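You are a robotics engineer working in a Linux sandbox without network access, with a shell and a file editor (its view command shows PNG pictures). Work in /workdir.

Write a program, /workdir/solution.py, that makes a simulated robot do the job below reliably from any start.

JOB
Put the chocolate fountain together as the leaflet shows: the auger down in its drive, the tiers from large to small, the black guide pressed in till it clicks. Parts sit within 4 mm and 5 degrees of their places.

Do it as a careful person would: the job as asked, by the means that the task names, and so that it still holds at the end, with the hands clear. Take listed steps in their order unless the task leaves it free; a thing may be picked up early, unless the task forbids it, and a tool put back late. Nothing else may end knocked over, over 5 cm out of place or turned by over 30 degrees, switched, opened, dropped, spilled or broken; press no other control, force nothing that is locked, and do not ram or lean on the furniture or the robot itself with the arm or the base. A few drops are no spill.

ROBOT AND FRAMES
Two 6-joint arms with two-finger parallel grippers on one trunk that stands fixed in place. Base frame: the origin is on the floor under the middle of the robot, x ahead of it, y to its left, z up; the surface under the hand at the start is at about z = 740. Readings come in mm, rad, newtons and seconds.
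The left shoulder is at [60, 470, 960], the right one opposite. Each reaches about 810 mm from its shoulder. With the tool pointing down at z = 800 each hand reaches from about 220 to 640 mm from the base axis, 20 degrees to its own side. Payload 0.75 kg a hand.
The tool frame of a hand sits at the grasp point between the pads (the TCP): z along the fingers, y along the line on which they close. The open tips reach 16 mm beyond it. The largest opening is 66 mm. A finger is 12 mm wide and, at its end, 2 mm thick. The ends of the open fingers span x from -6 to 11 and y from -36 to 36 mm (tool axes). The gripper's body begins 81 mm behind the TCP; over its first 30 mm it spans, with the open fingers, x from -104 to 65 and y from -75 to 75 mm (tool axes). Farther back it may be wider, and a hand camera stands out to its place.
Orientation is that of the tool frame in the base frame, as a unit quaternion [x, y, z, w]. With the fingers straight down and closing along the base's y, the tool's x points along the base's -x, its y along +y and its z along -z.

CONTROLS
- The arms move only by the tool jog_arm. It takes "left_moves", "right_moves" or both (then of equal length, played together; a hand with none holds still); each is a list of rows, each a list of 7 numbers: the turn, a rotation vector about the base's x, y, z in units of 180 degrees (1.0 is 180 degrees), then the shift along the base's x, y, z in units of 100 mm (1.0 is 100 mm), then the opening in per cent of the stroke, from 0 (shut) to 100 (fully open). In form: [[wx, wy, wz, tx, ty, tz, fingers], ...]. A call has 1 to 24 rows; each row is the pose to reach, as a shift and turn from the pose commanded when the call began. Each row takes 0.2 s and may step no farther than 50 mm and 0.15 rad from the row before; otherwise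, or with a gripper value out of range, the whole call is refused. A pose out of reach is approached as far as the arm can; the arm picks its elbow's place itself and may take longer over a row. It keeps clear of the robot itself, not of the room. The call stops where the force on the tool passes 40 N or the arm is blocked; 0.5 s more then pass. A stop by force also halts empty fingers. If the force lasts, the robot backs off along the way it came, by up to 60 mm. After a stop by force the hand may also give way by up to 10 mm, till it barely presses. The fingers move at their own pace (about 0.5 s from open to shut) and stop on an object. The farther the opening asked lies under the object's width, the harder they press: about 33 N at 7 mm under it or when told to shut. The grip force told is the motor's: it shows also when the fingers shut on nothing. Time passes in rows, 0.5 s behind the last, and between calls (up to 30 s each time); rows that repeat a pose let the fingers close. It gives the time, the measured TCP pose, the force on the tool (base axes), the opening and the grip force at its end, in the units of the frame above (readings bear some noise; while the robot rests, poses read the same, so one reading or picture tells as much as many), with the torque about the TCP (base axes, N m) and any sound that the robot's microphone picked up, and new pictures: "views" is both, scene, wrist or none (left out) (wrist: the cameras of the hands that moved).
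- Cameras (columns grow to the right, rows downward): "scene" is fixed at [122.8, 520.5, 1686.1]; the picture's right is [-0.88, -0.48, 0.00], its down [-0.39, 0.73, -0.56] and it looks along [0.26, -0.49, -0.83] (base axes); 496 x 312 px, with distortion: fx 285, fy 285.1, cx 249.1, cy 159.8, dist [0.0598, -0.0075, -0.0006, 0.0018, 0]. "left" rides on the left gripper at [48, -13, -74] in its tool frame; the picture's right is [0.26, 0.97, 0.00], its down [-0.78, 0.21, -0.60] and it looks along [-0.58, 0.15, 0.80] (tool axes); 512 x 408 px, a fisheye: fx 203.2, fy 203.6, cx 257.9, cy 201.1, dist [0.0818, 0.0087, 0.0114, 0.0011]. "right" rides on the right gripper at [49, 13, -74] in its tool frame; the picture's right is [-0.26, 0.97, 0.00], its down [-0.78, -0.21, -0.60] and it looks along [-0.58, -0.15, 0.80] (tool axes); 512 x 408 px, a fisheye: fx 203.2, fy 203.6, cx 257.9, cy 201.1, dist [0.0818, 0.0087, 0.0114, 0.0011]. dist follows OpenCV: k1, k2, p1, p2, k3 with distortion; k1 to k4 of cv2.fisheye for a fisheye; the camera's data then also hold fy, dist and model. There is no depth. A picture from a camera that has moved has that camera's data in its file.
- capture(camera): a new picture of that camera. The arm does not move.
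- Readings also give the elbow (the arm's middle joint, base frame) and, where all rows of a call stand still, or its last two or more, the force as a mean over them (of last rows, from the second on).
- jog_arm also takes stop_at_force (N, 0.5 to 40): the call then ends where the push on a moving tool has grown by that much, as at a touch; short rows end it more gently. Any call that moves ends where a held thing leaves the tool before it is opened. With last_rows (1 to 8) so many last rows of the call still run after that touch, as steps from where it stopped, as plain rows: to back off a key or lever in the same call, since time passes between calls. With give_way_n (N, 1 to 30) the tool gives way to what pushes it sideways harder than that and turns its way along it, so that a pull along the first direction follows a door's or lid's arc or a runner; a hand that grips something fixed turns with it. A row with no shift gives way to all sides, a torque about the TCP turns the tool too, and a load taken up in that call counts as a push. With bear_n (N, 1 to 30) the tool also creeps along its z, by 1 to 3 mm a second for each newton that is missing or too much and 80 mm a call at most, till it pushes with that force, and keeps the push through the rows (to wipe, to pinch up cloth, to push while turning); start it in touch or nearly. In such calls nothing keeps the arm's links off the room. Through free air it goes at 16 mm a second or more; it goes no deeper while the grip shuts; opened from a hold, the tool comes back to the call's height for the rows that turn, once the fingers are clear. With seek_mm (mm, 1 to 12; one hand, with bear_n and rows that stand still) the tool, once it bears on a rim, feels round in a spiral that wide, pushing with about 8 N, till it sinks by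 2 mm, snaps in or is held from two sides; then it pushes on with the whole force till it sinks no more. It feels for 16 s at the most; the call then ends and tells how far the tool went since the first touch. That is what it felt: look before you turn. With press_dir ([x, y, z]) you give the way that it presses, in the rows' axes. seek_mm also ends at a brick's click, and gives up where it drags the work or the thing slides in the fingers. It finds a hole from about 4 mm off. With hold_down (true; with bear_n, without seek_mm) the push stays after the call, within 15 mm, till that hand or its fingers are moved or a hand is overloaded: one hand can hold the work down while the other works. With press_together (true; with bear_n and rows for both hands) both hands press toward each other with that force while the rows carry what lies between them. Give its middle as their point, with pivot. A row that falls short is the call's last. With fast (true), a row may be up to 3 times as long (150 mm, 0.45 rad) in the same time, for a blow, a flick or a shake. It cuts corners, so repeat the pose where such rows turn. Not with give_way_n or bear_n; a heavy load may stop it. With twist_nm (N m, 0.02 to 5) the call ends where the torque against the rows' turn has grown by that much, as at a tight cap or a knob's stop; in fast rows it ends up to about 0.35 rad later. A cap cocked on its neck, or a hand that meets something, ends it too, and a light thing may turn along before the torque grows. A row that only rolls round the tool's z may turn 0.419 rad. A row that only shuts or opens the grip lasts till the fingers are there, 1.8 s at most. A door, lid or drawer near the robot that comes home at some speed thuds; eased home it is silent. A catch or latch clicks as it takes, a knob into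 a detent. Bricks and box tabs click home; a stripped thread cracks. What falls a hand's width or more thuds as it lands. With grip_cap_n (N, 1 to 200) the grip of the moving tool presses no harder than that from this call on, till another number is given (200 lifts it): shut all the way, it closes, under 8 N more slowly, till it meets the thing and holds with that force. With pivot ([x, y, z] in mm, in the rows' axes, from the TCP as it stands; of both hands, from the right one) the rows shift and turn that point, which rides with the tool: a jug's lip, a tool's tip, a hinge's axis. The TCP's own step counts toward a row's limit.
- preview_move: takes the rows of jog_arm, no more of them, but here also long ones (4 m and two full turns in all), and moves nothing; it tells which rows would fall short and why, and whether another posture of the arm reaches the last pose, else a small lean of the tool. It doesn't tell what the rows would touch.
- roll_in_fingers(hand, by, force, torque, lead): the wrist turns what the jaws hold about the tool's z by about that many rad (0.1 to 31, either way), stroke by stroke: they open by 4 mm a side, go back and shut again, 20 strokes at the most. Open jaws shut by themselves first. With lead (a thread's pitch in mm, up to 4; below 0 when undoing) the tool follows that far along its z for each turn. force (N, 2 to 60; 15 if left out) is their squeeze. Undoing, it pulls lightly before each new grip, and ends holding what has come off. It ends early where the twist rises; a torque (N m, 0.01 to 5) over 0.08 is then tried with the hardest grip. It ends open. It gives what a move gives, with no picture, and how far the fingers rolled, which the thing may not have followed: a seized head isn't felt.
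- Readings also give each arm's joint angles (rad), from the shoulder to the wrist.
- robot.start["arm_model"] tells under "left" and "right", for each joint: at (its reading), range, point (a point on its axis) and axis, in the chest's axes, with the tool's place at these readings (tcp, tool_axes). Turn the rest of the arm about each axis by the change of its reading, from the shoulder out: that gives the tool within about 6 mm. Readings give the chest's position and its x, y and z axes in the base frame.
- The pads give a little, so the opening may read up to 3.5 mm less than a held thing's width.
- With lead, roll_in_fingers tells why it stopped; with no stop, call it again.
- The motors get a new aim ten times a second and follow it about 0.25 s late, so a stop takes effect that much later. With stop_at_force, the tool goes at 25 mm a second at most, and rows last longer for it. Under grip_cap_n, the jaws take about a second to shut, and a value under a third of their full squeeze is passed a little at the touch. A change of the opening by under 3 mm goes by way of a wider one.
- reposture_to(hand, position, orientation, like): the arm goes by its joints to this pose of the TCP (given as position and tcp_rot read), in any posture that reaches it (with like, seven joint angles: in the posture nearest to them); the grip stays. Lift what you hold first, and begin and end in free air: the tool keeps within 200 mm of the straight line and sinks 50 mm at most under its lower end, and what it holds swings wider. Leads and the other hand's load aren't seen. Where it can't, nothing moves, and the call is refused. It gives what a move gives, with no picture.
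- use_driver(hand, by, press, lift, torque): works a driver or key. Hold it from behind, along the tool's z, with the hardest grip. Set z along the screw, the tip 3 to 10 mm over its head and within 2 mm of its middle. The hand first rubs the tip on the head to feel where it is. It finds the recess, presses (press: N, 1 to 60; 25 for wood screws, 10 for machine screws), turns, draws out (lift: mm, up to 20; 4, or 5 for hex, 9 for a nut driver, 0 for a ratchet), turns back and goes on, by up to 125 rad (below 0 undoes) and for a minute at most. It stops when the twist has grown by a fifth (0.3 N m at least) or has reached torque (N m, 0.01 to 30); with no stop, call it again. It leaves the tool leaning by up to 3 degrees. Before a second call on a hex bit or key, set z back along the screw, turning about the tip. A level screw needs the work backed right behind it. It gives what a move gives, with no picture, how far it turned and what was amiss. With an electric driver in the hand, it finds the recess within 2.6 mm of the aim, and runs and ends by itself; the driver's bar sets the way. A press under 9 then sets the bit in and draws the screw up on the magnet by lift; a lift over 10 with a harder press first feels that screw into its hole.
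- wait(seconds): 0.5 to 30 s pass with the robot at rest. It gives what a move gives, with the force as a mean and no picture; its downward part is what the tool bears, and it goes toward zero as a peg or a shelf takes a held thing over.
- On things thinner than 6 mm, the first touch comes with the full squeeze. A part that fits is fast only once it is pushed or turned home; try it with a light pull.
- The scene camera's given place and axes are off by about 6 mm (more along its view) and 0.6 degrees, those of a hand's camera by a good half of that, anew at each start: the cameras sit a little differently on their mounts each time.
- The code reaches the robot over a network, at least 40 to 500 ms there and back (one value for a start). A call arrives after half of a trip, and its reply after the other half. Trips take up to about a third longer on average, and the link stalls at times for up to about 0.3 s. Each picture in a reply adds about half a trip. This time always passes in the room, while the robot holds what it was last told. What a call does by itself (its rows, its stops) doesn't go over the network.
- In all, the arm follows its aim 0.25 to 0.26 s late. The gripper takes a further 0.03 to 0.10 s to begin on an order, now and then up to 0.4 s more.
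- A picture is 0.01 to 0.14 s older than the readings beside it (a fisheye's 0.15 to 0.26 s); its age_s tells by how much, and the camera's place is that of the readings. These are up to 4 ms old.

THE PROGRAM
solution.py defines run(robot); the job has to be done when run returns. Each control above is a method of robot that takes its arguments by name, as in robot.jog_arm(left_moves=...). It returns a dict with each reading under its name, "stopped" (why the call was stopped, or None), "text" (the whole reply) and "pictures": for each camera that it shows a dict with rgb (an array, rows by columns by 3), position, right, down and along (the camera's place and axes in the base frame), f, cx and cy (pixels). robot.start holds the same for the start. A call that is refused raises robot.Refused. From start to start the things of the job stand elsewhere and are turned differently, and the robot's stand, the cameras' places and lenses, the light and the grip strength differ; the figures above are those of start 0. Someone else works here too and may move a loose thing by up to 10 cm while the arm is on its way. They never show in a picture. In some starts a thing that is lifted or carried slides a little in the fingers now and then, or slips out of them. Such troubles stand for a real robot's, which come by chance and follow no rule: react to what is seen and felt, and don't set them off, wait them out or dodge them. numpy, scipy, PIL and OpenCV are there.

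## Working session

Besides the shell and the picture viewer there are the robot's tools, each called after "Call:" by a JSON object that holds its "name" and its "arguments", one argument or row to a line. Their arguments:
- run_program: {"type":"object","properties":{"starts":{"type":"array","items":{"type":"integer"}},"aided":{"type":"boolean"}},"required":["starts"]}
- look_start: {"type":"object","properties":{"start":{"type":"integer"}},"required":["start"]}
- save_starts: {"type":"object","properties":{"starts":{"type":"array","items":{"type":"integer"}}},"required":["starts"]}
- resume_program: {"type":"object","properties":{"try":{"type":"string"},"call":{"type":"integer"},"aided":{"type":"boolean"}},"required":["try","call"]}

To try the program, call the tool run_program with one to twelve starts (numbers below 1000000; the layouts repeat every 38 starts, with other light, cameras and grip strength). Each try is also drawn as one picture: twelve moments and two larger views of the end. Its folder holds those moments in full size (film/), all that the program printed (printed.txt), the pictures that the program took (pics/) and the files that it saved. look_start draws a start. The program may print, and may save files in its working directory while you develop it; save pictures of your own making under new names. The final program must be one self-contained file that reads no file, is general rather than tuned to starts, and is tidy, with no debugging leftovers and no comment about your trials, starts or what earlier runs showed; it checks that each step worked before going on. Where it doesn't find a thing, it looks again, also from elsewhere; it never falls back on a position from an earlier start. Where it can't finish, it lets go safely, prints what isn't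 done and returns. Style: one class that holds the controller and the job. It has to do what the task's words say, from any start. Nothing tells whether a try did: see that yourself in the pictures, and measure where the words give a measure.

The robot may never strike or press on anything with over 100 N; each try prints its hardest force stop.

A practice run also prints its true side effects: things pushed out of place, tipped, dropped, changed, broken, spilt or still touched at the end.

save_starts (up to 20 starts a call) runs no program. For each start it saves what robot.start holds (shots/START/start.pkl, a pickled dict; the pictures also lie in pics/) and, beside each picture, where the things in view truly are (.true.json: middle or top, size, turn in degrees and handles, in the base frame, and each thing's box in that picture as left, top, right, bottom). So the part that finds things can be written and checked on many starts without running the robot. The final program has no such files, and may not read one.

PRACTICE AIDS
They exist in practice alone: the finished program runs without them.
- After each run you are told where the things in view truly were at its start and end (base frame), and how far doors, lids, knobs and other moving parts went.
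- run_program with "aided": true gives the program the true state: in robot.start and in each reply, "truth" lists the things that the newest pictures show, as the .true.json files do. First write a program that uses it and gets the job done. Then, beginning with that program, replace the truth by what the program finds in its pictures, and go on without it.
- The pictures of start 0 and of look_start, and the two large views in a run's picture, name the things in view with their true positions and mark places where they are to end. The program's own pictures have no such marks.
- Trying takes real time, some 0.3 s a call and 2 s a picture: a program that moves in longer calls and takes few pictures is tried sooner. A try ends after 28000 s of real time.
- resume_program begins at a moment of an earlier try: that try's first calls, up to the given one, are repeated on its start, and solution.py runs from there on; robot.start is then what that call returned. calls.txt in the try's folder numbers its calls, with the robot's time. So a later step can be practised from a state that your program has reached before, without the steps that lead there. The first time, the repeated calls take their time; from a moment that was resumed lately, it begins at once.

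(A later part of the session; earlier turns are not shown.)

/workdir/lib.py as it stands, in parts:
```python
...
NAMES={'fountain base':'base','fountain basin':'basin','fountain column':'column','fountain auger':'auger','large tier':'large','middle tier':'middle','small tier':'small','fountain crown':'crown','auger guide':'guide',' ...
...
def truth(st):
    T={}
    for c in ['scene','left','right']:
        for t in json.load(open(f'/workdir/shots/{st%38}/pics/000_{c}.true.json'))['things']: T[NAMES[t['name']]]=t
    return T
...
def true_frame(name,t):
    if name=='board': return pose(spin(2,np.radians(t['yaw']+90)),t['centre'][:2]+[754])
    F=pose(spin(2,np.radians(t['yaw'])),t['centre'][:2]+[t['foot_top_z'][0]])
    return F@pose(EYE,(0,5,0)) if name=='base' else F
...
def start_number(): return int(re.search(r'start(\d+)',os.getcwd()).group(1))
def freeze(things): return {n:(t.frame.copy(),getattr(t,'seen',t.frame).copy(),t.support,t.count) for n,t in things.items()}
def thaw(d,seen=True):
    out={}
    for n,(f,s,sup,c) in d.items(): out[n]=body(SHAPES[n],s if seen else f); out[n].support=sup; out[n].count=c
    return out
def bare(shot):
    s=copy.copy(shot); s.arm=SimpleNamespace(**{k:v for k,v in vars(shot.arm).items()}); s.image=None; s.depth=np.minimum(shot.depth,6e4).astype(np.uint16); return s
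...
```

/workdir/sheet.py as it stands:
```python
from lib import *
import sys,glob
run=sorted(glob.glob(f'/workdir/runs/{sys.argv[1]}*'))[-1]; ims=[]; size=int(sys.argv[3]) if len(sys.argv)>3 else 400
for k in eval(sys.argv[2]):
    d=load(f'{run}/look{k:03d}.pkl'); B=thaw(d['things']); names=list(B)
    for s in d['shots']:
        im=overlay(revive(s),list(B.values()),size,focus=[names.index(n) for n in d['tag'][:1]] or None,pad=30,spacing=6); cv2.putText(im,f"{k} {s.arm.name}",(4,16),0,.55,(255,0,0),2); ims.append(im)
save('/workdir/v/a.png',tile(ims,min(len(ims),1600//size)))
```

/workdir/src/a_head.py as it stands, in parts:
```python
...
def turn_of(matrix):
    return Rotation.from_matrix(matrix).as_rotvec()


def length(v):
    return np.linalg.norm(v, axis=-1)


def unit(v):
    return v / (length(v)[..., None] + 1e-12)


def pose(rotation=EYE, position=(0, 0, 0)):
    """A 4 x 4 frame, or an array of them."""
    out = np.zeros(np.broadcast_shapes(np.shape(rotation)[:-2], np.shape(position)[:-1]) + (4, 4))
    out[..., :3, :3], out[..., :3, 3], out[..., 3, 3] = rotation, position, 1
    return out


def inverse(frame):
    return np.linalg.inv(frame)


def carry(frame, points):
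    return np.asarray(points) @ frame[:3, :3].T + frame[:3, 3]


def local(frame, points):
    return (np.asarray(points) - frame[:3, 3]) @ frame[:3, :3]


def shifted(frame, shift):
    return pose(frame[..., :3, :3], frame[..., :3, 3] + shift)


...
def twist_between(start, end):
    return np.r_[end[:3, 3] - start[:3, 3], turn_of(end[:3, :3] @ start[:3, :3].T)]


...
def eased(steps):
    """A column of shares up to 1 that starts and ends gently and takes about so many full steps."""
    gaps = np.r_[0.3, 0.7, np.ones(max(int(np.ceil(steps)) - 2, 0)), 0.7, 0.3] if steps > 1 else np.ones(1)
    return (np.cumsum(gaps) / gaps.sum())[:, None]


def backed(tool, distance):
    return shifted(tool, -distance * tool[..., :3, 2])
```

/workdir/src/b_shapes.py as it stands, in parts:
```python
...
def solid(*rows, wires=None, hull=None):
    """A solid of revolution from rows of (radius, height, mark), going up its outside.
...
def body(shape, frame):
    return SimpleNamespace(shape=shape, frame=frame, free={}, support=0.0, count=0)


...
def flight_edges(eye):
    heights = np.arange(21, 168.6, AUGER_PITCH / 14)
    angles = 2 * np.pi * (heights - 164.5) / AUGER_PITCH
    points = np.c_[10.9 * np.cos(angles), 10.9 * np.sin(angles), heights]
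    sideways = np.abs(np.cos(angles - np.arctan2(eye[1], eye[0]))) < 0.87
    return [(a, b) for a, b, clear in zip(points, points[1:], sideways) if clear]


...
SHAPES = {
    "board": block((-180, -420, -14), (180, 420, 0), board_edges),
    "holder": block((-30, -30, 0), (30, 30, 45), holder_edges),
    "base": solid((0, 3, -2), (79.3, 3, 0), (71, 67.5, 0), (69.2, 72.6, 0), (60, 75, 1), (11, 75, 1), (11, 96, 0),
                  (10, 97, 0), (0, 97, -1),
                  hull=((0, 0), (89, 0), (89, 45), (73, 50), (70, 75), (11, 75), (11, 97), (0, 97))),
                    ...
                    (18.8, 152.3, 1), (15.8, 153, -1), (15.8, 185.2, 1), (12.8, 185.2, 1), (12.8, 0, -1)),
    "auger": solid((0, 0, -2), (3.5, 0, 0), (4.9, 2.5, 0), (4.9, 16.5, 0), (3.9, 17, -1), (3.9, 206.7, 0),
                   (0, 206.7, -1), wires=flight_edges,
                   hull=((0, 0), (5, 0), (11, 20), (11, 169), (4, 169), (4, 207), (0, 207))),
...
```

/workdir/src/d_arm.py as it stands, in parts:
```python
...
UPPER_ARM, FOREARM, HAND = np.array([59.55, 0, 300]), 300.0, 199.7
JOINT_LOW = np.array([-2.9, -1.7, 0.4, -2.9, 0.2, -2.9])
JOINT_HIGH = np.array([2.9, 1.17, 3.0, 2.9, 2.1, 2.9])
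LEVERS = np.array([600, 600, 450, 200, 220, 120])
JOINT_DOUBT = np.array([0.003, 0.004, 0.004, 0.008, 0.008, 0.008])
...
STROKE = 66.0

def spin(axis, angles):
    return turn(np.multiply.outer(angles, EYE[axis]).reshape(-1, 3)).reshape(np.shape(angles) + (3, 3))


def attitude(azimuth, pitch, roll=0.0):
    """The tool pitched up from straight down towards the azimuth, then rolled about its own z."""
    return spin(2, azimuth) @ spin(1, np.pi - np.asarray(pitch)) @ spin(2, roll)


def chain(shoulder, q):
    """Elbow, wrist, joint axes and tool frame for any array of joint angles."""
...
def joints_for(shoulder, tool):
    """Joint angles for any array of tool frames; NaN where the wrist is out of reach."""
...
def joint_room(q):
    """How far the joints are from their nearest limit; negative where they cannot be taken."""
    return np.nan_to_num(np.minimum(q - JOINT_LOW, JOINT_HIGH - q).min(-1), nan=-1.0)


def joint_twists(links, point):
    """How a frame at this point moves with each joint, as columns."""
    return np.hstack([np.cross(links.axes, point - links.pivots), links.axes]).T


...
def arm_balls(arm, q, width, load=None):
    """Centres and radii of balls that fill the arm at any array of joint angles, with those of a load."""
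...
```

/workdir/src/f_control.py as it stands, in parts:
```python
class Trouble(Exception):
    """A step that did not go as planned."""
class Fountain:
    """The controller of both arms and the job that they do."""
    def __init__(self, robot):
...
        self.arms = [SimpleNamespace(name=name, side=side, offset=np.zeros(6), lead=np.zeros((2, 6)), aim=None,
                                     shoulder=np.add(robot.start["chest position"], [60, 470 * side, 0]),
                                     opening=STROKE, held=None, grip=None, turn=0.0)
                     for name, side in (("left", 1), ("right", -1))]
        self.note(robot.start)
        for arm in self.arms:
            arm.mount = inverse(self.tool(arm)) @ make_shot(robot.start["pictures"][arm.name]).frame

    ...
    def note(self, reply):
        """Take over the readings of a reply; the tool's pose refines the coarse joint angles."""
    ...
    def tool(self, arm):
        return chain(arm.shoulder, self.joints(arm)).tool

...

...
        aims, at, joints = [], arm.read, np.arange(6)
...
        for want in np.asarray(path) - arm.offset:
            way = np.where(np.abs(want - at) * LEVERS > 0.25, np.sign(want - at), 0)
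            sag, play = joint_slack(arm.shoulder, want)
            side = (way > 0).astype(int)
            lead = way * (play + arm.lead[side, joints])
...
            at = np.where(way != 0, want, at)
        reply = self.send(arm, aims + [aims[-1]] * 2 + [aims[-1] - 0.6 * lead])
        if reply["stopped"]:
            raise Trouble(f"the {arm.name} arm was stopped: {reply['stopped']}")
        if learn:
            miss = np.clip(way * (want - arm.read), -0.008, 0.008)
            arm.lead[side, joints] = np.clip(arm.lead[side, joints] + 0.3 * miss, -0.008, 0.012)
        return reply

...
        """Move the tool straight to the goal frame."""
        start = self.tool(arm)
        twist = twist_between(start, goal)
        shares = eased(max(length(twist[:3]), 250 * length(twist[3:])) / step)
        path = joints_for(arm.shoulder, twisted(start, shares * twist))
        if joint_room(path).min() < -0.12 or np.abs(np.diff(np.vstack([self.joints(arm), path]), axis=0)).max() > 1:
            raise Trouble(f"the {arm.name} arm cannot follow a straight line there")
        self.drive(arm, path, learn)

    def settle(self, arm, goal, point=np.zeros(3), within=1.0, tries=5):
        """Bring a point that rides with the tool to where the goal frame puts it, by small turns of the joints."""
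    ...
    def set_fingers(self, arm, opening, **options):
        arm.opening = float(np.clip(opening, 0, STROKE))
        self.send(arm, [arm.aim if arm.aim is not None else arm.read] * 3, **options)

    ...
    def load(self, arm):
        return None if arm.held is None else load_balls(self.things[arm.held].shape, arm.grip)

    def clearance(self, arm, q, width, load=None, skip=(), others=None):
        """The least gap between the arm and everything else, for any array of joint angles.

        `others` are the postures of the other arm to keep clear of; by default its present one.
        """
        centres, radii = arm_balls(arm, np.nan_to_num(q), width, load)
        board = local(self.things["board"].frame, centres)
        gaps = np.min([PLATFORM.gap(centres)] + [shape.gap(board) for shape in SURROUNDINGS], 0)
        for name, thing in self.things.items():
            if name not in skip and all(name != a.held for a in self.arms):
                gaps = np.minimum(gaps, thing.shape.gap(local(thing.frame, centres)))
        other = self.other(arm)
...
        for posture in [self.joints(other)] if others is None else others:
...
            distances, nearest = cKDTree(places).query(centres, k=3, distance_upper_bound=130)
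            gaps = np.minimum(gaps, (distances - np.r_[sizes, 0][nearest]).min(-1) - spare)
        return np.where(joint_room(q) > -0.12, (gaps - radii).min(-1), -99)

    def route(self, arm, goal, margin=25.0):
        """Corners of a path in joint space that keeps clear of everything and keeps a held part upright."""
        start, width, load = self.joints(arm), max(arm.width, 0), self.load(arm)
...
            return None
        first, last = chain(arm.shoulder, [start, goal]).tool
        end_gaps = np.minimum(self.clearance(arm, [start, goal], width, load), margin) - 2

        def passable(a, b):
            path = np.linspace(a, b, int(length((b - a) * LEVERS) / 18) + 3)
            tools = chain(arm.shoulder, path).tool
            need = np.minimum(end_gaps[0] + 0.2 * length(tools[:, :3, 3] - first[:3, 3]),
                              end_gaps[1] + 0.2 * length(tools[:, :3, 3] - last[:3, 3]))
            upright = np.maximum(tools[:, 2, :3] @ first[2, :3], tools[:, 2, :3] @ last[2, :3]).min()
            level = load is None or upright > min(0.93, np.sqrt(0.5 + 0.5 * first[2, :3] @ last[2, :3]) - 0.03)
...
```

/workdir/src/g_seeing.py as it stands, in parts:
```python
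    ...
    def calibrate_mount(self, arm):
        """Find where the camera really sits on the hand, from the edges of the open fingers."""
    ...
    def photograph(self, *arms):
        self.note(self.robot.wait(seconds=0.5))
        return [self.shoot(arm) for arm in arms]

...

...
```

```bash
cd /workdir
python - <<'EOF'
import re
def sub(f,a,b,n=1):
    s=open(f).read(); assert s.count(a)>=1,(f,a); open(f,'w').write(s.replace(a,b) if n==0 else s.replace(a,b,n))
sub('src/b_shapes.py','''solid((0, 0, -2), (3.9, 0, 0), (3.9, 206.7, 0), (0, 206.7, -1), wires=flight_edges,''',
'''solid((0, 0, -2), (3.5, 0, 0), (4.9, 2.5, 0), (4.9, 16.5, 0), (3.9, 17, -1), (3.9, 206.7, 0),
                   (0, 206.7, -1), wires=flight_edges,''')
sub('src/b_shapes.py','np.arange(22, 168.6','np.arange(21, 168.6')
sub('src/d_arm.py','STROKE = 66.0','COMPLIANCE = np.array([4, 5.4, 4, 20, 3.4, 20]) * 1e-6\nSTROKE = 66.0')
sub('src/d_arm.py','JOINT_LOW = np.array([-2.9, -1.7, 0.42,','JOINT_LOW = np.array([-2.9, -1.7, 0.4,')
sub('src/f_control.py','''    def drive(self, arm, path, learn=True, **options):
        """Follow a path of true joint angles, leading each joint by its sag and its friction."""
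        aims, at, joints = [], arm.read, np.arange(6)
''','''    def drive(self, arm, path, learn=True, force=np.zeros(3)):
        """Follow a path of true joint angles, leading each joint by its sag, its friction and the force to exert."""
        aims, at, joints = [], arm.read, np.arange(6)
        links = chain(arm.shoulder, path[-1])
        strain = COMPLIANCE * (force @ joint_twists(links, links.tool[:3, 3])[:3])
''')
sub('src/f_control.py','aims.append(want - sag + lead)','aims.append(want - sag + lead + strain)')
sub('src/f_control.py','[aims[-1] - 0.6 * lead], **options)','[aims[-1] - 0.6 * lead])')
sub('src/f_control.py','''        if learn:
''','''        if learn:
''')
sub('src/f_control.py','''1.3, -0.008, 0.012)''' if False else '''0.3 * miss, -0.008, 0.012)
''','''0.3 * miss, -0.008, 0.012)
        return reply
''')
sub('src/f_control.py','''        other = self.other(arm)
        for posture in [self.joints(other)] if others is None else others:
            places, sizes = arm_balls(other, posture, other.width, self.load(other))
''','''        other = self.other(arm)
        spare, cargo = (-5, None) if other.held in skip else (8, self.load(other))
        for posture in [self.joints(other)] if others is None else others:
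            places, sizes = arm_balls(other, posture, other.width, cargo)
''')
sub('src/f_control.py','.min(-1) - 8)','.min(-1) - spare)')
sub('src/f_control.py','''    def line(self, arm, goal, step=20.0, learn=True):''','''    def line(self, arm, goal, step=20.0, learn=False):''')
EOF
cat > src/e_parts.py <<'EOF'


# ---------------------------------------------------------------- how each part is held and where it goes

PAD_MIDDLE = 3.0
AZIMUTHS = np.radians(np.arange(-180, 180, 7.5))
DETOUR = 9.0


def handling(grasps, depth, width, opening, on, seat, gates, mouth=0):
    """How a part is held and fitted.

    Each grasp is (radius, height, pitch, roll): the fingers close there, `depth` beyond the TCP, on `width`.
    The part sits `seat` above the foot of the one it goes `on`. Its opening, at the height `mouth`, has to pass
    a narrow place at each of the `gates`, which are heights above that seat.
    """
    radii, heights, pitches, rolls = np.array(grasps, float).T
    rotations, pinch = attitude(0.0, np.radians(pitches), np.radians(rolls)), np.array([PAD_MIDDLE, 0, depth])
    return SimpleNamespace(holds=pose(rotations, np.c_[-radii, 0 * radii, heights] - rotations @ pinch), pinch=pinch,
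                           width=width, opening=opening, on=on, seat=seat, gates=gates, mouth=UP * mouth)


def across(height, *pitches):
    return [(0, height, pitch, 0) for pitch in pitches]


PARTS = {
    "basin": handling([(86, 26, 44, 90), (86, 26, 44, -90)], 4, 2, 26, "base", 75, [22]),
    "column": handling(across(137, 45, 55, 65, 75, 85), 2, 37.6, 66, "basin", 2.5, [19]),
    "auger": handling(across(201, 70, 80, 90, 100) + across(181, 80, 90), 8, 8, 36, "column", 3, [182, 160, 15]),
    "large": handling(across(37.7, 45, 53, 60, 66), 4, 50.2, 66, "column", 51, [110, 40.5], 24),
    "middle": handling(across(33.7, 45, 53, 60, 65), 4, 44.2, 66, "column", 95.5, [69, 36.3], 20),
    "small": handling(across(30.5, 45, 53, 60, 64), 4, 38.2, 62, "column", 135, [33], 17),
    "crown": handling(across(24, 45, 53, 60), 4, 53.8, 66, "column", 173, [12]),
    "guide": handling(across(29, 35, 45, 53, 60), 7, 16, 40, "crown", 6, [31, 9]),
}
EOF
cat > src/h_handling.py <<'EOF'

    # ------------------------------------------------------------ choosing postures

    def rate(self, arm, tools, width, load=None, skip=(), others=(), reserve=0.0):
        """The cost of sequences of tool frames (..., steps, 4, 4); infinite where they cannot be followed."""
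        q = joints_for(arm.shoulder, tools)
        room = joint_room(q - reserve * np.array([0, 0, 1, 0, 0.3, 0])).min(-1)
        swing, gap = np.abs(np.diff(np.nan_to_num(q), axis=-2)).max((-1, -2)), np.zeros(room.shape)
        possible = (room > 0) & (swing < 0.8)
        if possible.any():
            gap[possible] = self.clearance(arm, q[possible], width, load, skip, others).min(-1)
        cost = 0.1 / (np.clip(room, 0, 0.5) + 0.05) + 15 / np.clip(gap + 2, 1, 35) + swing
        return np.where(gap > 1.5, cost, np.inf)

    def place_costs(self, arm, name, frame, holds, rise, reserve=0.0):
        """Tool frames and costs, by hold and azimuth, for lowering a part to frame from `rise` above."""
        tools = frame @ pose(spin(2, AZIMUTHS)) @ holds[:, None]
        steps = [shifted(tools, height * UP) for height in np.linspace(rise, 0, 4)] + [backed(tools, 45)]
        width = min(PARTS[name].width + 14, STROKE)
        return tools, self.rate(arm, np.stack(steps, -3), width, skip=(name, "board"), reserve=reserve)

    def passage(self, start, end):
        """The cost of carrying a part from one posture to another: the forearm should not have to roll over."""
        roll = np.nan_to_num(np.abs(start - end)[..., 3])
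        return 0.2 * roll + 4 * np.maximum(roll - 1.8, 0)

    def seat(self, name):
        return self.things[PARTS[name].on].frame @ pose(EYE, PARTS[name].seat * UP)

    def rise(self, name):
        """How far above its seat a part is clear of all that is already assembled."""
        tops = [self.things[n].frame[2, 3] + SHAPES[n].height for n in self.done]
        return max(tops) + 20 - self.seat(name)[2, 3]

    def plan(self, arm, name, frame, others=()):
        """The cost and the tool frame of the best grasp of a part at frame, with a view to fitting it."""
        part = PARTS[name]
        grasps = frame @ pose(spin(2, AZIMUTHS)) @ part.holds[:, None]
        steps = np.stack([backed(grasps, 65), backed(grasps, 30), grasps, shifted(grasps, 50 * UP * (not others))], -3)
        taking = self.rate(arm, steps, part.opening, skip=(name, "board"), others=others, reserve=0.2)
        if not np.isfinite(taking).any():
            return np.inf, None
        places, fitting = self.place_costs(arm, name, self.seat(name), part.holds, self.rise(name), 0.22)
        fitting = fitting[:, None] + self.passage(joints_for(arm.shoulder, grasps)[:, :, None],
                                                  joints_for(arm.shoulder, places)[:, None])
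        detour = DETOUR
        if name == "auger":
            fitting = np.where(np.cos(6 * (AZIMUTHS[:, None] - AZIMUTHS)) > 0.99, fitting, np.inf)
            detour = DETOUR * np.where(carry(np.eye(4), part.holds @ np.r_[part.pinch, 1] @ np.eye(4, 3))[:, 2:] > 190, 2, 1)
        costs = taking + np.minimum(fitting.min(-1), detour)
        return costs.min(), grasps[np.unravel_index(costs.argmin(), costs.shape)]

    def ways_to(self, arm, frame, rise, keyed=False):
        """The frames that the held part can be brought to by turning frame about its axis, with costs, best first."""
        tools, costs = self.place_costs(arm, arm.held, frame, inverse(arm.grip)[None], rise)
        costs = costs[0] + self.passage(self.joints(arm), joints_for(arm.shoulder, tools[0]))
        usable = np.isfinite(costs) & ((np.cos(6 * AZIMUTHS) > 0.99) | (not keyed))
        return [(costs[i], tools[0, i] @ arm.grip) for i in np.argsort(costs) if usable[i]]

    def meeting_places(self, arm):
        """Where the held part might pass to the other hand: in the air for the auger, else on the board."""
        if arm.held == "auger":
            return [pose(EYE, (x, y, z)) for x in (330, 410) for y in (-90, 0, 90) for z in (900, 960)]
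        board = self.things["board"].frame
        spots = carry(board, [(x, y, 0) for x in range(-170, 171, 15) for y in range(-400, 401, 15)])
        gaps = np.min([175 - np.abs(local(board, spots)[:, 0])]
                      + [thing.shape.gap(local(thing.frame, spots + UP * height)) - 12 for height in (5, 40, 110)
                         for name, thing in self.things.items() if name not in ("board", arm.held)], 0)
        gaps -= SHAPES[arm.held].radius
        costs = np.where(gaps > 3, np.max([length(spots - a.shoulder) for a in self.arms], 0) - 2 * np.minimum(gaps, 50),
                         np.inf)
        places = []
        while len(places) < 10 and np.isfinite(costs).any():
            places.append(pose(EYE, spots[costs.argmin()]))
            costs[length(spots - places[-1][:3, 3]) < 40] = np.inf
        return places

    def viewpoints(self, arm, points, others=None, across=None):
        """The postures from which the arm's camera best shows these points, if given across a direction."""
        count, middle = 2500, points.mean(0)
        towards = np.arctan2(*(middle - arm.shoulder)[1::-1]) + self.random.normal(size=count) * 0.6
        dip, distance = self.random.uniform(0.1, 0.9, count), self.random.uniform(130, 380, count)
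        sight = attitude(towards, np.pi / 2 - dip, self.random.uniform(-2, 2, count))
        eyes, rotations = middle - distance[:, None] * sight[..., 2], sight @ spin(1, self.random.uniform(0, 0.3, count))
        q = joints_for(arm.shoulder, pose(rotations, eyes - rotations @ arm.mount[:3, 3]))
        cost = distance / 100 + 2 * np.abs(dip - 0.45) + 0.001 * length((q - self.joints(arm)) * LEVERS)
        if across is not None:
            cost += 3 * (np.cos(towards) * across[0] + np.sin(towards) * across[1]) ** 2
        rays = unit(np.einsum("nki,nij->nkj", points - eyes[:, None], rotations))
        framed = (np.abs(rays[..., 1]) < 0.6) & (rays[..., 0] > -0.33) & (rays[..., 0] < 0.15)
        cost = np.where(joint_room(q) > 0.03, cost + 4 * (1 - framed.mean(1)), np.inf)
        best = np.argsort(cost)[:250]
        best = best[np.isfinite(cost[best])]
        best = best[self.clearance(arm, q[best], STROKE, others=others) > 28] if len(best) else best
        other = self.other(arm)
        balls, radii = arm_balls(other, others[-1] if others else self.joints(other), other.width)
        for i in best:
            rays = points - eyes[i]
            along = np.clip((balls - eyes[i]) @ rays.T / length(rays) ** 2, 0, 1)
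            blocked = (length(eyes[i] + along[..., None] * rays - balls[:, None]) < radii[:, None]).any(0)
            cost[i] += 4 * blocked.mean()
        return [q[i] for i in best[np.argsort(cost[best])][:4]]

    def travel_to_any(self, arm, postures):
        """Go to the first of the postures that there is a free way to, and tell which it was."""
        for number, q in enumerate(postures):
            corners = self.route(arm, q)
            if corners is not None:
                step = 42 if arm.held is None else 32
                self.drive(arm, np.vstack([a + (b - a) * eased(length((b - a) * LEVERS) / step)
                                           for a, b in zip(corners, corners[1:])]))
                return number
        return None

    def travel(self, arm, *tools):
        number = self.travel_to_any(arm, joints_for(arm.shoulder, np.array(tools)))
        if number is None:
            raise Trouble(f"no free way for the {arm.name} arm")
        return number

    def watch(self, arm, points, others=None, across=None):
        arm.opening = STROKE
        return self.travel_to_any(arm, self.viewpoints(arm, points, others, across)) is not None

    def park(self, arm):
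        rest = pose(attitude(-0.4 * arm.side, 0.45), arm.shoulder + [270, -70 * arm.side, 170])
        if length(rest[:3, 3] - self.tool(arm)[:3, 3]) > 40:
            self.travel(arm, rest)

    # ------------------------------------------------------------ taking and passing on

    def pick(self, arm, name, tool):
        """Take a part with this grasp, from the board or from the other hand."""
        part, thing, other = PARTS[name], self.things[name], self.other(arm)
        hold = inverse(thing.frame) @ tool
        if other.held is None:
            self.park(other)
        arm.opening = part.opening
        self.travel(arm, backed(tool, 65))
        for distance, doubt, search in ((28, 4, 14), (0, 2, 6)):
            doubts = (1, 1, 0.02) if other.held else (doubt, 0.3, 0.002)
            self.confirm(name, self.photograph(arm, *[other] * bool(other.held)), {name: doubts}, search)
            goal = backed(thing.frame @ hold, distance)
            self.line(arm, goal, 8, True)
            self.settle(arm, goal, part.pinch, 1.5)
        arm.grip = inverse(self.tool(arm)) @ thing.frame @ pose()
        self.set_fingers(arm, 0)
        self.set_fingers(arm, 0)
        if abs(arm.width + 1.3 - part.width) > 0.15 * part.width + 2.5:
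            raise Trouble(f"the fingers closed to {arm.width:.0f} mm on the {name}")
        arm.held = name
        if other.held:
            self.let_go(other)
        else:
            self.line(arm, shifted(self.tool(arm), (65 if name == "auger" else 50) * UP), 10)
        self.confirm(name, self.photograph(arm), {name: (2, 1.5, 0.05)}, 16)

    def let_go(self, arm):
        name, arm.held = arm.held, None
        self.set_fingers(arm, PARTS[name].width + 16)
        self.line(arm, backed(self.tool(arm), 45), 10)

    def pass_on(self, arm):
        """Bring the held part to where the other hand can best take it; tell that hand's grasp."""
        name, other, options = arm.held, self.other(arm), []
        for place in self.meeting_places(arm):
            for cost, frame in self.ways_to(arm, place, 40)[:9 if name == "auger" else 1:3]:
                others = [joints_for(arm.shoulder, frame @ inverse(arm.grip))] if name == "auger" else []
                if self.clearance(arm, joints_for(arm.shoulder, shifted(frame, 40 * UP) @ inverse(arm.grip)), arm.width,
                                  self.load(arm), others=[]) > 12:
                    options.append((cost + self.plan(other, name, frame, others)[0], frame))
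        frames = [frame for cost, frame in sorted(options, key=lambda option: option[0]) if np.isfinite(cost)][:4]
        if not frames:
            raise Trouble(f"no place to pass the {name} to the other hand")
        lift = UP * (0 if name == "auger" else 40)
        frame = frames[self.travel(arm, *[shifted(f, lift) @ inverse(arm.grip) for f in frames])]
        self.confirm(name, self.photograph(arm), {name: (1, 1, 0.03)}, 10)
        if name != "auger":
            self.line(arm, shifted(frame, 10 * UP) @ inverse(arm.grip), 8)
            self.line(arm, shifted(frame, -4 * UP) @ inverse(arm.grip), 3)
            self.things[name].frame = pose(EYE, np.r_[(self.tool(arm) @ arm.grip)[:2, 3], frame[2, 3]])
            self.let_go(arm)
            self.confirm(name, self.photograph(arm), {name: (2, 0.3, 0.002)}, 10)

    # ------------------------------------------------------------ fitting

    def goal(self, arm, height, shift=(0, 0), yaw=0.0):
        """The tool frame that puts the held part so high above its seat."""
        return self.seat(arm.held) @ pose(spin(2, arm.turn + yaw), np.r_[shift, height]) @ inverse(arm.grip)

    def miss(self, arm):
        """Where the mouth of the held part is, from its place on the seat."""
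        mouth = PARTS[arm.held].mouth
        return local(self.seat(arm.held), carry(self.tool(arm) @ arm.grip, mouth)) - mouth

    def look_at_fit(self, arm, search=6.0, doubt=1.0):
        on = PARTS[arm.held].on
        doubts = {arm.held: (doubt, doubt, 0.02 * doubt), on: (1, 0.3, 0 if on == "base" else 0.01)}
        self.confirm(arm.held, self.photograph(*self.arms), doubts, search)

    def align(self, arm, height):
        mouth = PARTS[arm.held].mouth
        self.line(arm, self.goal(arm, height), 8)
        for _ in range(3):
            self.settle(arm, self.goal(arm, height), carry(arm.grip, mouth), 1.2)
            self.look_at_fit(arm)
            if length(self.miss(arm)[:2]) < 2.5:
                break
        self.settle(arm, self.goal(arm, height), carry(arm.grip, mouth), 0.8)

    def thread(self, arm, gate):
        """Lower the held part past a narrow place; where it catches, feel round under a light push."""
        depth = max(gate - 8, -2)
        for _ in range(4):
            self.align(arm, gate + 7)
            self.line(arm, self.goal(arm, depth), 3)
            for radius in (1.2, 2.2, 3.2, None):
                if self.miss(arm)[2] < gate - 4.5:
                    return
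                if radius:
                    angles = np.linspace(0, 2 * np.pi, 13)
                    swing = 0.15 * radius * (arm.held == "auger" and gate < 50)
                    tools = [self.goal(arm, depth - 0.2 * a, radius * np.array([np.cos(a), np.sin(a)]), swing * np.sin(a))
                             for a in angles] + [self.goal(arm, depth - 2)]
                    path = joints_for(arm.shoulder, np.array(tools))
                    self.drive(arm, path[joint_room(path) > -0.12], False)
        raise Trouble(f"the {arm.held} does not slide on")

    def fit(self, arm, ways):
        """Put the held part on its seat, turned as in one of these frames, while the other hand watches."""
        name, other = arm.held, self.other(arm)
        part, seat, rise = PARTS[name], self.seat(name), self.rise(name)
        frame = ways[self.travel(arm, *[shifted(frame, rise * UP) @ inverse(arm.grip) for frame in ways])]
        arm.turn = turn_of(seat[:3, :3].T @ frame[:3, :3])[2]
        level = part.gates[0 if name == "auger" else -1] + part.mouth[2]
        points = carry(seat, [(x, y, level + z) for x, y in ((-25, 0), (25, 0), (0, -25), (0, 25)) for z in (-10, 30)])
        postures = [joints_for(arm.shoulder, self.goal(arm, height)) for height in (rise, rise / 2, 0, part.gates[-1])]
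        self.watch(other, points, postures, unit(self.tool(arm)[:2, 2]))
        self.look_at_fit(arm, 14, 2)
        for gate in part.gates:
            self.thread(arm, gate)
        self.line(arm, self.goal(arm, -3), 4)
        self.look_at_fit(arm)
        if name == "guide":
            self.press(arm)
        if self.miss(arm)[2] > 5:
            raise Trouble(f"the {name} does not go down to its seat")
        self.things[name].frame = self.seat(name) @ pose(spin(2, arm.turn * (name == "auger")))
        self.let_go(arm)
        self.confirm(name, self.photograph(*self.arms), {name: (1, 2, 0.02)}, 10)

    def press(self, arm):
        """Press the held guide straight down, harder and harder, till it clicks."""
        for force in (5, 10, 15, 20, 25, 30):
            reply = self.drive(arm, [joints_for(arm.shoulder, shifted(self.tool(arm), -2 * UP))] * 3, False, -force * UP)
            print("press", force, self.miss(arm), arm.force, arm.width, [k for k in reply if "sound" in k or "hear" in k])
            if "click" in reply["text"]:
                print(reply["text"][-400:])
                break
        self.drive(arm, [joints_for(arm.shoulder, shifted(self.tool(arm), 0.5 * UP))] * 3, False)

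    def install(self, name):
        """Take a part, pass it from hand to hand if need be, and fit it."""
        for _ in range(4):
            giver = next((arm for arm in self.arms if arm.held), None)
            takers = [arm for arm in self.arms if arm is not giver]
            plans = [self.plan(arm, name, self.things[name].frame, [self.joints(giver)] if giver else []) for arm in takers]
            best = np.argmin([cost for cost, _ in plans])
            arm, (cost, tool) = takers[best], plans[best]
            if tool is None:
                raise Trouble(f"the {name} is out of reach")
            self.pick(arm, name, tool)
            ways = self.ways_to(arm, self.seat(name), self.rise(name), name == "auger")
            if ways and ways[0][0] < DETOUR:
                return self.fit(arm, [frame for _, frame in ways[:4]])
            self.pass_on(arm)
        raise Trouble(f"neither hand can bring the {name} to its place")
EOF
python - <<'EOF'
def sub(f,a,b):
    s=open(f).read(); assert s.count(a)>=1,(f,a); open(f,'w').write(s.replace(a,b,1))
s=open('/workdir/src/f_control.py').read()
i=s.index('''        raise Trouble(f"no free way for the {arm.name} arm")''')
open('/workdir/src/f_control.py','w').write(s[:i]+"        return None\n")
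sub('/workdir/src/f_control.py','self.robot, self.things, self.random = robot, {}, np.random.default_rng(0)','self.robot, self.things, self.done, self.random = robot, {}, ["base"], np.random.default_rng(0)')
sub('/workdir/src/f_control.py','held=None, grip=None)','held=None, grip=None, turn=0.0)')
sub('/workdir/src/f_control.py','''        first, last = chain(arm.shoulder, [start, goal]).tool
''','''        if joint_room(goal) < -0.12:
            return None
        first, last = chain(arm.shoulder, [start, goal]).tool
''')
sub('/workdir/src/h_handling.py','''np.where(carry(np.eye(4), part.holds @ np.r_[part.pinch, 1] @ np.eye(4, 3))[:, 2:] > 190, 2, 1)''','''np.where((part.holds @ np.r_[part.pinch, 1])[:, 2:3] > 190, 2, 1)''')
sub('/workdir/src/h_handling.py',''' @ thing.frame @ pose()''',''' @ thing.frame''')
open('/workdir/src/g_seeing.py','a').write('''
    def confirm(self, name, shots, doubts, search):
        """Measure, and make sure that the named part shows where it is thought to be."""
        self.measure(shots, doubts, search)
        if self.things[name].support < 0.35:
            raise Trouble(f"the {name} is not where it was expected")
''')
EOF
cat > dev.py <<'EOF'
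from lib import *
import traceback
LOG=open('log.txt','a') if '/runs/' in os.getcwd() else None
def log(*a):
    if LOG: print(*a,file=LOG,flush=True)
class Counted:
    def __init__(s,robot): s.r=robot; s.n=0; s.start=robot.start; s.Refused=robot.Refused; s.last=robot.start; s.truth={}
    def __getattr__(s,k):
        def call(**kw):
            s.n+=1; o=getattr(s.r,k)(**kw); s.last=o
            if o.get('truth'): s.truth.update({NAMES[t['name']]:t for t in (o['truth']['things'] if isinstance(o['truth'],dict) else o['truth'])})
            extra={a:b for a,b in o.items() if a not in('text','pictures','truth','stopped','t','taken','stops so far') and not a.startswith(('left_','right_','chest','stopped')) and 'joints allow' not in a}
            if extra or o.get('stopped'): log('  [%d %s t=%s]'%(s.n,k,o.get('t')),o.get('stopped'),str(extra)[:300])
            return o
        return call
def traced(name,show):
    def f(s,*a,**k):
        log(f'{name} #{s.robot.n} t={s.robot.last.get("t")}',show(s,*a,**k)); return getattr(Fountain,name)(s,*a,**k)
    return f
class Dev(Fountain):
    n=0
    def __init__(s,robot,state=None):
        if state is None: super().__init__(Counted(robot))
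        else:
            d=load(state); s.robot=Counted(robot); s.robot.n=d['n']; s.__dict__.update(d['rest']); s.things=thaw(d['things'],False); s.note(s.robot.r.wait(seconds=.5)); s.robot.n+=1
    def mark(s,tag):
        pickle.dump(dict(n=s.robot.n,rest={k:v for k,v in s.__dict__.items() if k not in('robot','things')},things=freeze(s.things)),open(f'state_{tag}.pkl','wb')); log('mark',tag,s.robot.n)
    def keep(s,shots,tag='',before=None):
        pickle.dump(dict(tag=tag,shots=[bare(x) for x in shots],things=freeze(s.things),arms=s.arms,before=before,truth=dict(s.robot.truth)),open('look%03d.pkl'%s.n,'wb')); s.n+=1
    def measure(s,shots,doubts,*a,**k):
        snap=dict(things=freeze(s.things),arms=copy.deepcopy(s.arms),args=(doubts,a,k))
        before={n:s.things[n].frame if all(x.held!=n for x in s.arms) else [s.tool(x)@x.grip for x in s.arms if x.held==n][0] for n in doubts}
        r=super().measure(shots,doubts,*a,**k); s.keep(shots,list(doubts),snap)
        if doubts: log('  look',s.n-1,*[f"{n} {s.things[n].support:.2f}/{s.things[n].count} d{twist_between(before[n],s.things[n].frame)[:3]} tilt{np.degrees(s.things[n].frame[:2,2])}" for n in list(doubts)[:2]])
        return r
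    pick=traced('pick',lambda s,arm,name,tool:f"{name} {arm.name} pitch {np.degrees(np.arccos(-tool[2,2])):.0f} az {np.degrees(np.arctan2(tool[1,2],tool[0,2])):.0f} at {s.things[name].frame[:3,3]}")
    pass_on=traced('pass_on',lambda s,arm:arm.name)
    fit=traced('fit',lambda s,arm,ways:f"{arm.held} {arm.name} width {arm.width}")
    thread=traced('thread',lambda s,arm,gate:gate)
    let_go=traced('let_go',lambda s,arm:f"{arm.held} {arm.width}")
    def drive(s,arm,path,learn=True,*a,**k):
        r=super().drive(arm,path,learn,*a,**k)
        if arm.held and not learn and length(s.miss(arm)[:2])<15: log('    ->',len(path),s.miss(arm),'F',arm.force,'w',arm.width)
        return r
    def watch(s,arm,points,*a,**k):
        ok=super().watch(arm,points,*a,**k); log('  watch',ok,(s.tool(arm)@arm.mount)[:3,3]-points.mean(0)); return ok
    def aided_survey(s):
        T=truth(start_number())
        s.things={n:body(SHAPES[n],true_frame(n,t)) for n,t in T.items() if n in SHAPES}
        for arm in s.arms: s.calibrate_mount(arm)
        for arm in s.arms:
            y=s.things['board'].frame[1,3]; mine=[]
            for p,az,pitch in [((340,y+arm.side*150,1090),0,25),((400,y+arm.side*260,1060),-arm.side*35,35),((300,arm.side*380,1130),-arm.side*10,15)]:
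                if s.travel_to_any(arm,[joints_for(arm.shoulder,pose(attitude(np.radians(az),np.radians(pitch)),p))]) is None: continue
                mine+=s.photograph(arm)
                if len(mine)==1: s.measure(mine,{},45,5)
                else: s.measure(mine[-1:],{},20,2)
            s.measure(mine,{},8,4)
            log(arm.name,arm.offset*1e3,{n:round(t.support,2) for n,t in s.things.items()})
    def job(s):
        for name in PARTS:
            if name in s.done: continue
            try: s.install(name)
            except Exception as e:
                log(traceback.format_exc()); print('FAILED',name,repr(e)); s.mark('fail'); return
            t=s.robot.truth.get(name,{}); log('SEATED',name,local(s.seat(name),s.things[name].frame[:3,3]),{k:t.get(k) for k in('centre','tilt','foot_top_z','yaw')})
            s.done.append(name); s.mark(name)
        for arm in s.arms: s.park(arm)
        print('ALL DONE')
EOF
cat > solution.py <<'EOF'
import sys; sys.path.insert(0,'/workdir')
from dev import *
def run(robot):
    f=Dev(robot); f.aided_survey(); f.job()
EOF
cat > t1.py <<'EOF'
from dev import *
d=load('/workdir/runs/015_start0/state_column.pkl')
f=Fountain.__new__(Fountain); f.__dict__.update(d['rest']); f.things=thaw(d['things'],False); f.done=['base','basin','column']
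for name in list(PARTS)[2:]:
    t=time.time(); print(name,[round(f.plan(a,name,f.things[name].frame)[0],2) for a in f.arms],f.rise(name),time.time()-t)
    f.things[name].frame=f.seat(name); f.done.append(name)
EOF
python t1.py
```

```text
auger [inf, np.float64(9.73)] 202.20000948685004 0.06958341598510742
large [inf, np.float64(9.73)] 179.00015178959916 0.06993389129638672
middle [np.float64(2.75), np.float64(9.85)] 134.5002925112068 0.09696316719055176
small [np.float64(2.78), np.float64(9.73)] 95.00041742139797 0.10208725929260254
crown [np.float64(2.18), inf] 57.00053758816398 0.06209588050842285
guide [np.float64(3.8), inf] 51.000556561863846 0.08305835723876953
```

Call:
{"name": "run_program", "arguments": {
  "starts": [0],
  "aided": true
}}

```text
start 0: the program ran to its end; ended at 327 s after 169 calls; force stops 1, the hardest at 41 N; side effects: fount auger is still touched; picture: runs/021_start0/film.png
truly, at the start (base frame, mm): fountain base middle [554.0, 87.0, 802.0], turned -89.0 degrees; fountain basin middle [559.0, 366.0, 773.0], turned 155.0 degrees; fountain column middle [656.0, -197.0, 846.0], turned -173.0 degrees; fountain auger middle [557.0, -228.0, 861.0], turned -89.0 degrees; large tier middle [398.0, -258.0, 775.0], turned 96.0 degrees; middle tier middle [349.0, 81.0, 772.0], turned -112.0 degrees; small tier middle [341.0, -101.0, 771.0], turned 159.0 degrees; fountain crown middle [355.0, 387.0, 768.0], turned 10.0 degrees; auger guide middle [372.0, 297.0, 771.0], turned -134.0 degrees; walnut serving board middle [474.0, 85.0, 747.0], turned -89.0 degrees; auger holder middle [557.0, -228.0, 776.0], turned -89.0 degrees
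truly, at the end (base frame, mm): fountain base middle [554.0, 87.0, 802.0], turned -89.0 degrees; fountain basin middle [560.0, 87.0, 848.0], turned 143.0 degrees; fountain column middle [560.0, 87.0, 925.0], turned -179.0 degrees; fountain auger middle [555.0, 88.0, 1103.0], turned -27.0 degrees; large tier middle [398.0, -258.0, 775.0], turned 96.0 degrees; middle tier middle [349.0, 81.0, 772.0], turned -112.0 degrees; small tier middle [341.0, -101.0, 771.0], turned 159.0 degrees; fountain crown middle [355.0, 387.0, 768.0], turned 10.0 degrees; auger guide middle [372.0, 297.0, 771.0], turned -134.0 degrees; walnut serving board middle [474.0, 85.0, 747.0], turned -89.0 degrees; fountain leaflet middle [800.0, 33.0, 873.0], turned -90.0 degrees; auger holder middle [557.0, -228.0, 776.0], turned -89.0 degrees
FAILED auger Trouble('the left arm was stopped: stopped in row 16 (left hand): the force on the tool passed its limit at 41 N (the readings are from after the stop); the commanded pose is now the measured one')
```

```bash
cd /workdir && cut -c1-190 runs/021_start0/log.txt | head -120
```

```text
left [-11.3   7.1  -5.3  28.6  -2.4 -11.9] {'base': 0.68, 'basin': 0.78, 'column': 0.69, 'auger': 0.68, 'large': 0.67, 'middle': 0.62, 'small': 0.68, 'crown': 0.73, 'guide': 0.6, 'board': 0.
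right [  37.5   19.8  -20.6 -105.1   16.8   22.3] {'base': 0.72, 'basin': 0.63, 'column': 0.72, 'auger': 0.68, 'large': 0.7, 'middle': 0.7, 'small': 0.7, 'crown': 0.84, 'guide': 0.68, 'board
pick #20 t=None basin left pitch 44 az -70 at [559. 366. 754.]
  look 8 basin 0.63/325 d[0.8 2.3 0.3] tilt[-0.1  0.2]
  look 9 basin 0.58/340 d[ 0.  -0.8  0.2] tilt[-0.1  0.3]
  look 10 basin 0.45/308 d[-1.6  1.2 -3.7] tilt[ 0.7 -1.6]
fit #33 t=None basin left width 3.2
  watch True [-194.6  -84.   101.1]
  look 11 basin 0.63/587 d[ 0.5 -0.2 -0.3] tilt[ 0.  -0.7] base 0.58/294 d[0.4 0.1 0.1] tilt[0. 0.]
thread #39 t=None 22
    -> 4 [-1.4 -0.7 25.1] F [-3.4  1.3 -2.8] w 3.2
  look 12 basin 0.60/623 d[ 0. -0. -0.] tilt[-0.  -0.4] base 0.57/267 d[ 0.2 -0.   0.1] tilt[0. 0.]
    -> 8 [-0.4 -1.  10.7] F [-3.1  0.1 -1.7] w 3.2
    -> 6 [0.5 0.2 1. ] F [-3.5  1.8  1.4] w 3.2
  look 13 basin 0.66/698 d[-0.8 -0.3  0.6] tilt[-0.3  0.8] base 0.42/173 d[-0.5  0.5  0.1] tilt[0. 0.]
let_go #52 t=None basin 3.2
  look 14 basin 0.63/719 d[-0.1 -1.1  1.5] tilt[-0.  -0.1]
SEATED basin [ 1.1 -0.1  1.5] {'centre': [560.0, 87.0, 848.0], 'tilt': 0, 'foot_top_z': [829.0, 867.0], 'yaw': 143.0}
mark basin 57
pick #57 t=None column right pitch 85 az 75 at [ 656. -197.  754.]
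  look 15 column 0.81/267 d[-0.1 -1.9 -0. ] tilt[-0. -0.]
  look 16 column 0.83/316 d[-0.2  0.2  0. ] tilt[-0.1 -0. ]
  look 17 column 0.70/372 d[0.1 1.5 0.2] tilt[0.4 0.1]
fit #72 t=None column right width 36.0
  watch True [-176.6   68.3   85.9]
  look 18 column 0.77/567 d[ 4.8 -0.1 -3.5] tilt[-1.8 -1.1] basin 0.64/431 d[-0.5  0.2 -0.2] tilt[-0.1 -0.1]
thread #78 t=None 19
    -> 5 [ 1.7 -0.8 19.4] F [ 0.6 -1.7 -2.3] w 34.8
  look 19 column 0.76/587 d[-1.2  0.6 -0.6] tilt[ 0.3 -0.2] basin 0.66/370 d[ 0.1  0.2 -0.1] tilt[-0.2 -0.1]
    -> 7 [0.6 0.8 6.3] F [ 2.5  2.3 -2. ] w 34.8
    -> 5 [ 1.2  0.3 -2.1] F [-5.6 -4.7  0.4] w 34.8
  look 20 column 0.76/565 d[1.3 0.4 0.9] tilt[-0.4 -0.1] basin 0.66/382 d[-0.1  0.1 -0.1] tilt[ 0.  -0.1]
let_go #97 t=None column 34.8
  look 21 column 0.82/494 d[ 0.4 -0.3 -1.2] tilt[ 0.  -0.1]
SEATED column [ 0.3  0.4 -1.2] {'centre': [560.0, 87.0, 924.0], 'tilt': 0, 'foot_top_z': [832.0, 1017.0], 'yaw': -179.0}
mark column 102
pick #102 t=None auger right pitch 90 az 76 at [ 557. -228.  758.]
  look 22 auger 0.71/184 d[2.4 2.4 0.1] tilt[-0.1  0. ]
  look 23 auger 0.74/246 d[-0.5 -1.  -0. ] tilt[-0.1  0. ]
  look 24 auger 0.66/222 d[-0.5 -2.1 -1.7] tilt[0.2 0.5]
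pass_on #116 t=None right
  look 25 auger 0.63/221 d[ 0.8 -0.4 -2.4] tilt[0.2 0.1]
pick #119 t=None auger left pitch 70 az -98 at [408.6  -1.1 899.5]
  look 26 auger 0.67/374 d[ 0.9 -1.5  0.1] tilt[-0.2  0.4]
  look 27 auger 0.65/370 d[ 0.1 -0.5  0.1] tilt[-0.3  0.2]
let_go #131 t=260.7 auger 6.4
  look 28 auger 0.72/185 d[ 1.  -2.6  0.5] tilt[-0.6  1. ]
fit #135 t=None auger left width 6.7
  watch True [-111.1  -74.3   80.6]
  look 29 auger 0.60/427 d[ -2.8   4.  -11.3] tilt[ 1.1 -1.7] column 0.82/243 d[-0.4  0.  -0.1] tilt[ 0.  -0.2]
thread #141 t=None 182
    -> 4 [  1.4  -1.5 188.3] F [-1.6  1.3 -2.9] w 6.7
  look 30 auger 0.60/428 d[ 3.8  2.3 -0.9] tilt[-0.5 -0.3] column 0.83/241 d[-0.4 -0.2 -0. ] tilt[ 0.2 -0.1]
  look 31 auger 0.60/426 d[0.9 0.4 0.1] tilt[-0.3  0.2] column 0.83/240 d[-0.1 -0.2 -0.1] tilt[0.3 0.1]
    -> 7 [ -0.2  -2.5 174.6] F [-4.9  2.1 -3.9] w 6.7
thread #156 t=304.7 160
    -> 1 [ -0.1  -0.4 162.8] F [ 7.5 -3.   3.3] w 6.7
  look 32 auger 0.62/545 d[-0.9 -0.8 -1.4] tilt[ 0.5 -0.1] column 0.83/239 d[-0.   0.1  0. ] tilt[0.3 0. ]
    -> 7 [  1.1  -1.5 150. ] F [ 3.7 -1.9  0.7] w 6.7
thread #168 t=323.1 15
  [169 jog_arm t=327.0] stopped in row 16 (left hand): the force on the tool passed its limit at 41 N (the readings are from after the stop); the commanded pose is now the measured one {}
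Traceback (most recent call last):
  File "/workdir/dev.py", line 63, in job
    try: s.install(name)
         ~~~~~~~~~^^^^^^
  File "/workdir/dev.py", line 18, in f
    log(f'{name} #{s.robot.n} t={s.robot.last.get("t")}',show(s,*a,**k)); return getattr(Fountain,name)(s,*a,**k)
                                                                                 ~~~~~~~~~~~~~~~~~~~~~~^^^^^^^^^^
  File "/workdir/dev.py", line 18, in f
    log(f'{name} #{s.robot.n} t={s.robot.last.get("t")}',show(s,*a,**k)); return getattr(Fountain,name)(s,*a,**k)
                                                                                 ~~~~~~~~~~~~~~~~~~~~~~^^^^^^^^^^
  File "/workdir/dev.py", line 42, in drive
    r=super().drive(arm,path,learn,*a,**k)
lib.Trouble: the left arm was stopped: stopped in row 16 (left hand): the force on the tool passed its limit at 41 N (the readings are from after the stop); the commanded pose is now the mea

mark fail 169
```

View /workdir/runs/021_start0/film.png

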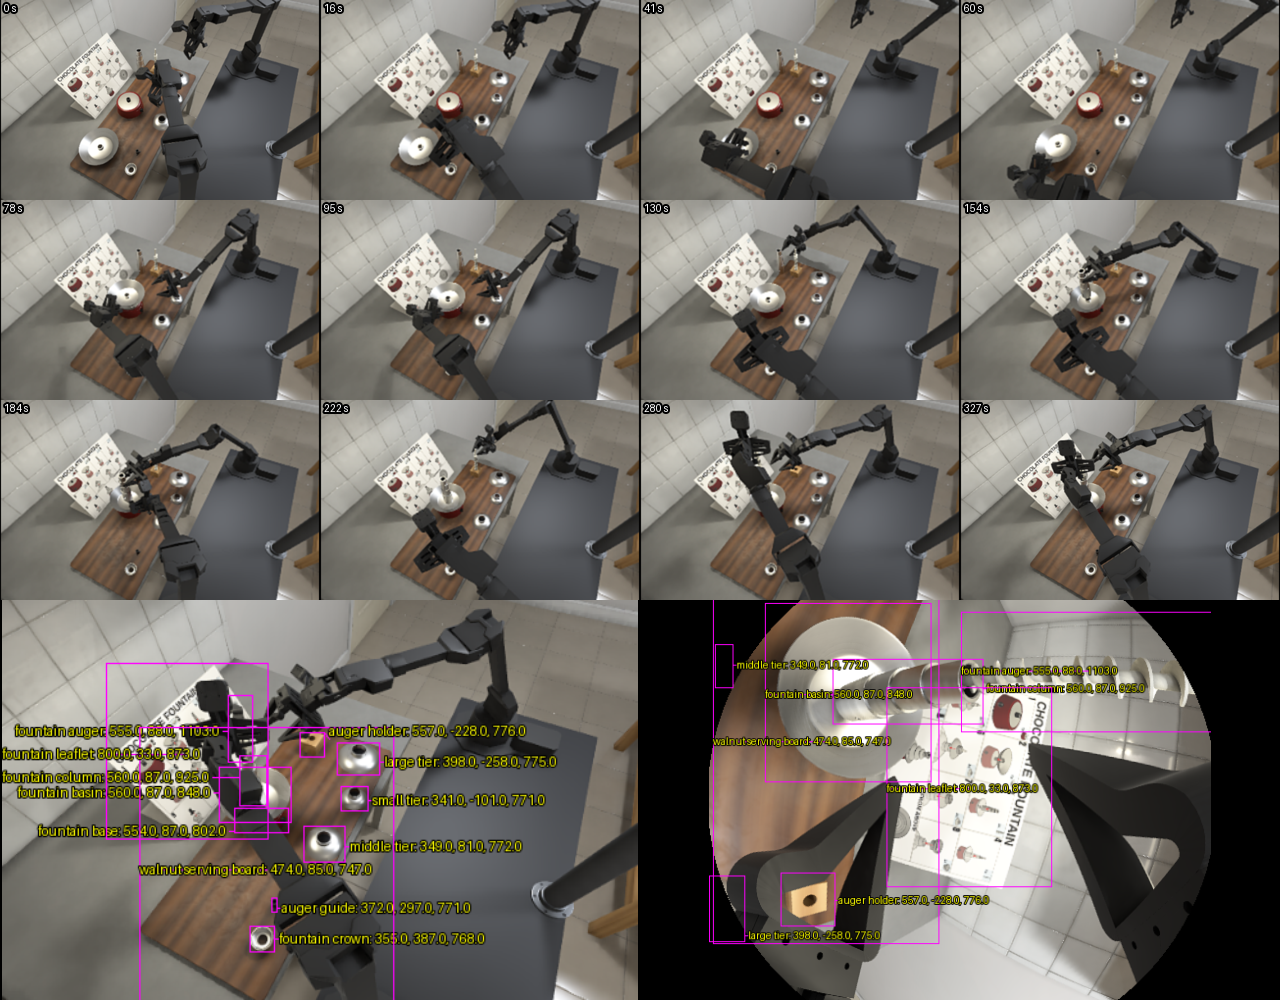

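```bash
cd /workdir && python sheet.py 021 "[28,29,31,32]" 400; python - <<'EOF'
from lib import *
for k in (28,29,30,31,32):
    d=load(f'/workdir/runs/021_start0/look{k:03d}.pkl'); F=d['things']['auger'][1]; print(k,carry(F,[0,0,103.4]),np.degrees(np.arctan2(F[1,0],F[0,0])).round(),d['truth']['auger']['centre'],d['truth']['auger']['yaw'],d['truth']['auger']['tilt'],d['arms'][0].offset*1e3,d['arms'][1].offset*1e3)
EOF
```

```text
28 [ 410.8   -3.  1008. ] -68.0 [411.0, -2.0, 1009.0] -66.0 1 [-12.    2.3   1.   30.2  -4.7 -11.7] [  39.3    9.4  -21.  -114.9   -2.9   34.6]
29 [ 558.4   89.9 1128.7] -29.0 [558.0, 89.0, 1142.0] -28.0 2 [-12.   10.3   8.2  37.2   8.6 -10.3] [  36.8   14.2  -18.3 -114.    14.4   34.6]
30 [ 561.9   88.8 1125.9] -29.0 [558.0, 86.0, 1140.0] -28.0 0 [-9.4 11.5  9.1 42.4  4.8 -7.3] [  36.5   14.7  -19.2 -113.    15.9   33.7]
31 [ 559.3   86.4 1127.7] -29.0 [555.0, 83.0, 1141.0] -28.0 0 [-9.1 11.9  9.  43.2  3.2 -6.8] [  37.1   15.2  -20.5 -114.    16.9   32.8]
32 [ 558.2   85.9 1103.7] -30.0 [556.0, 84.0, 1119.0] -28.0 1 [-10.5  13.   10.4  41.6   4.3  -5. ] [  36.6   15.6  -22.1 -112.5   19.8   33.5]
```

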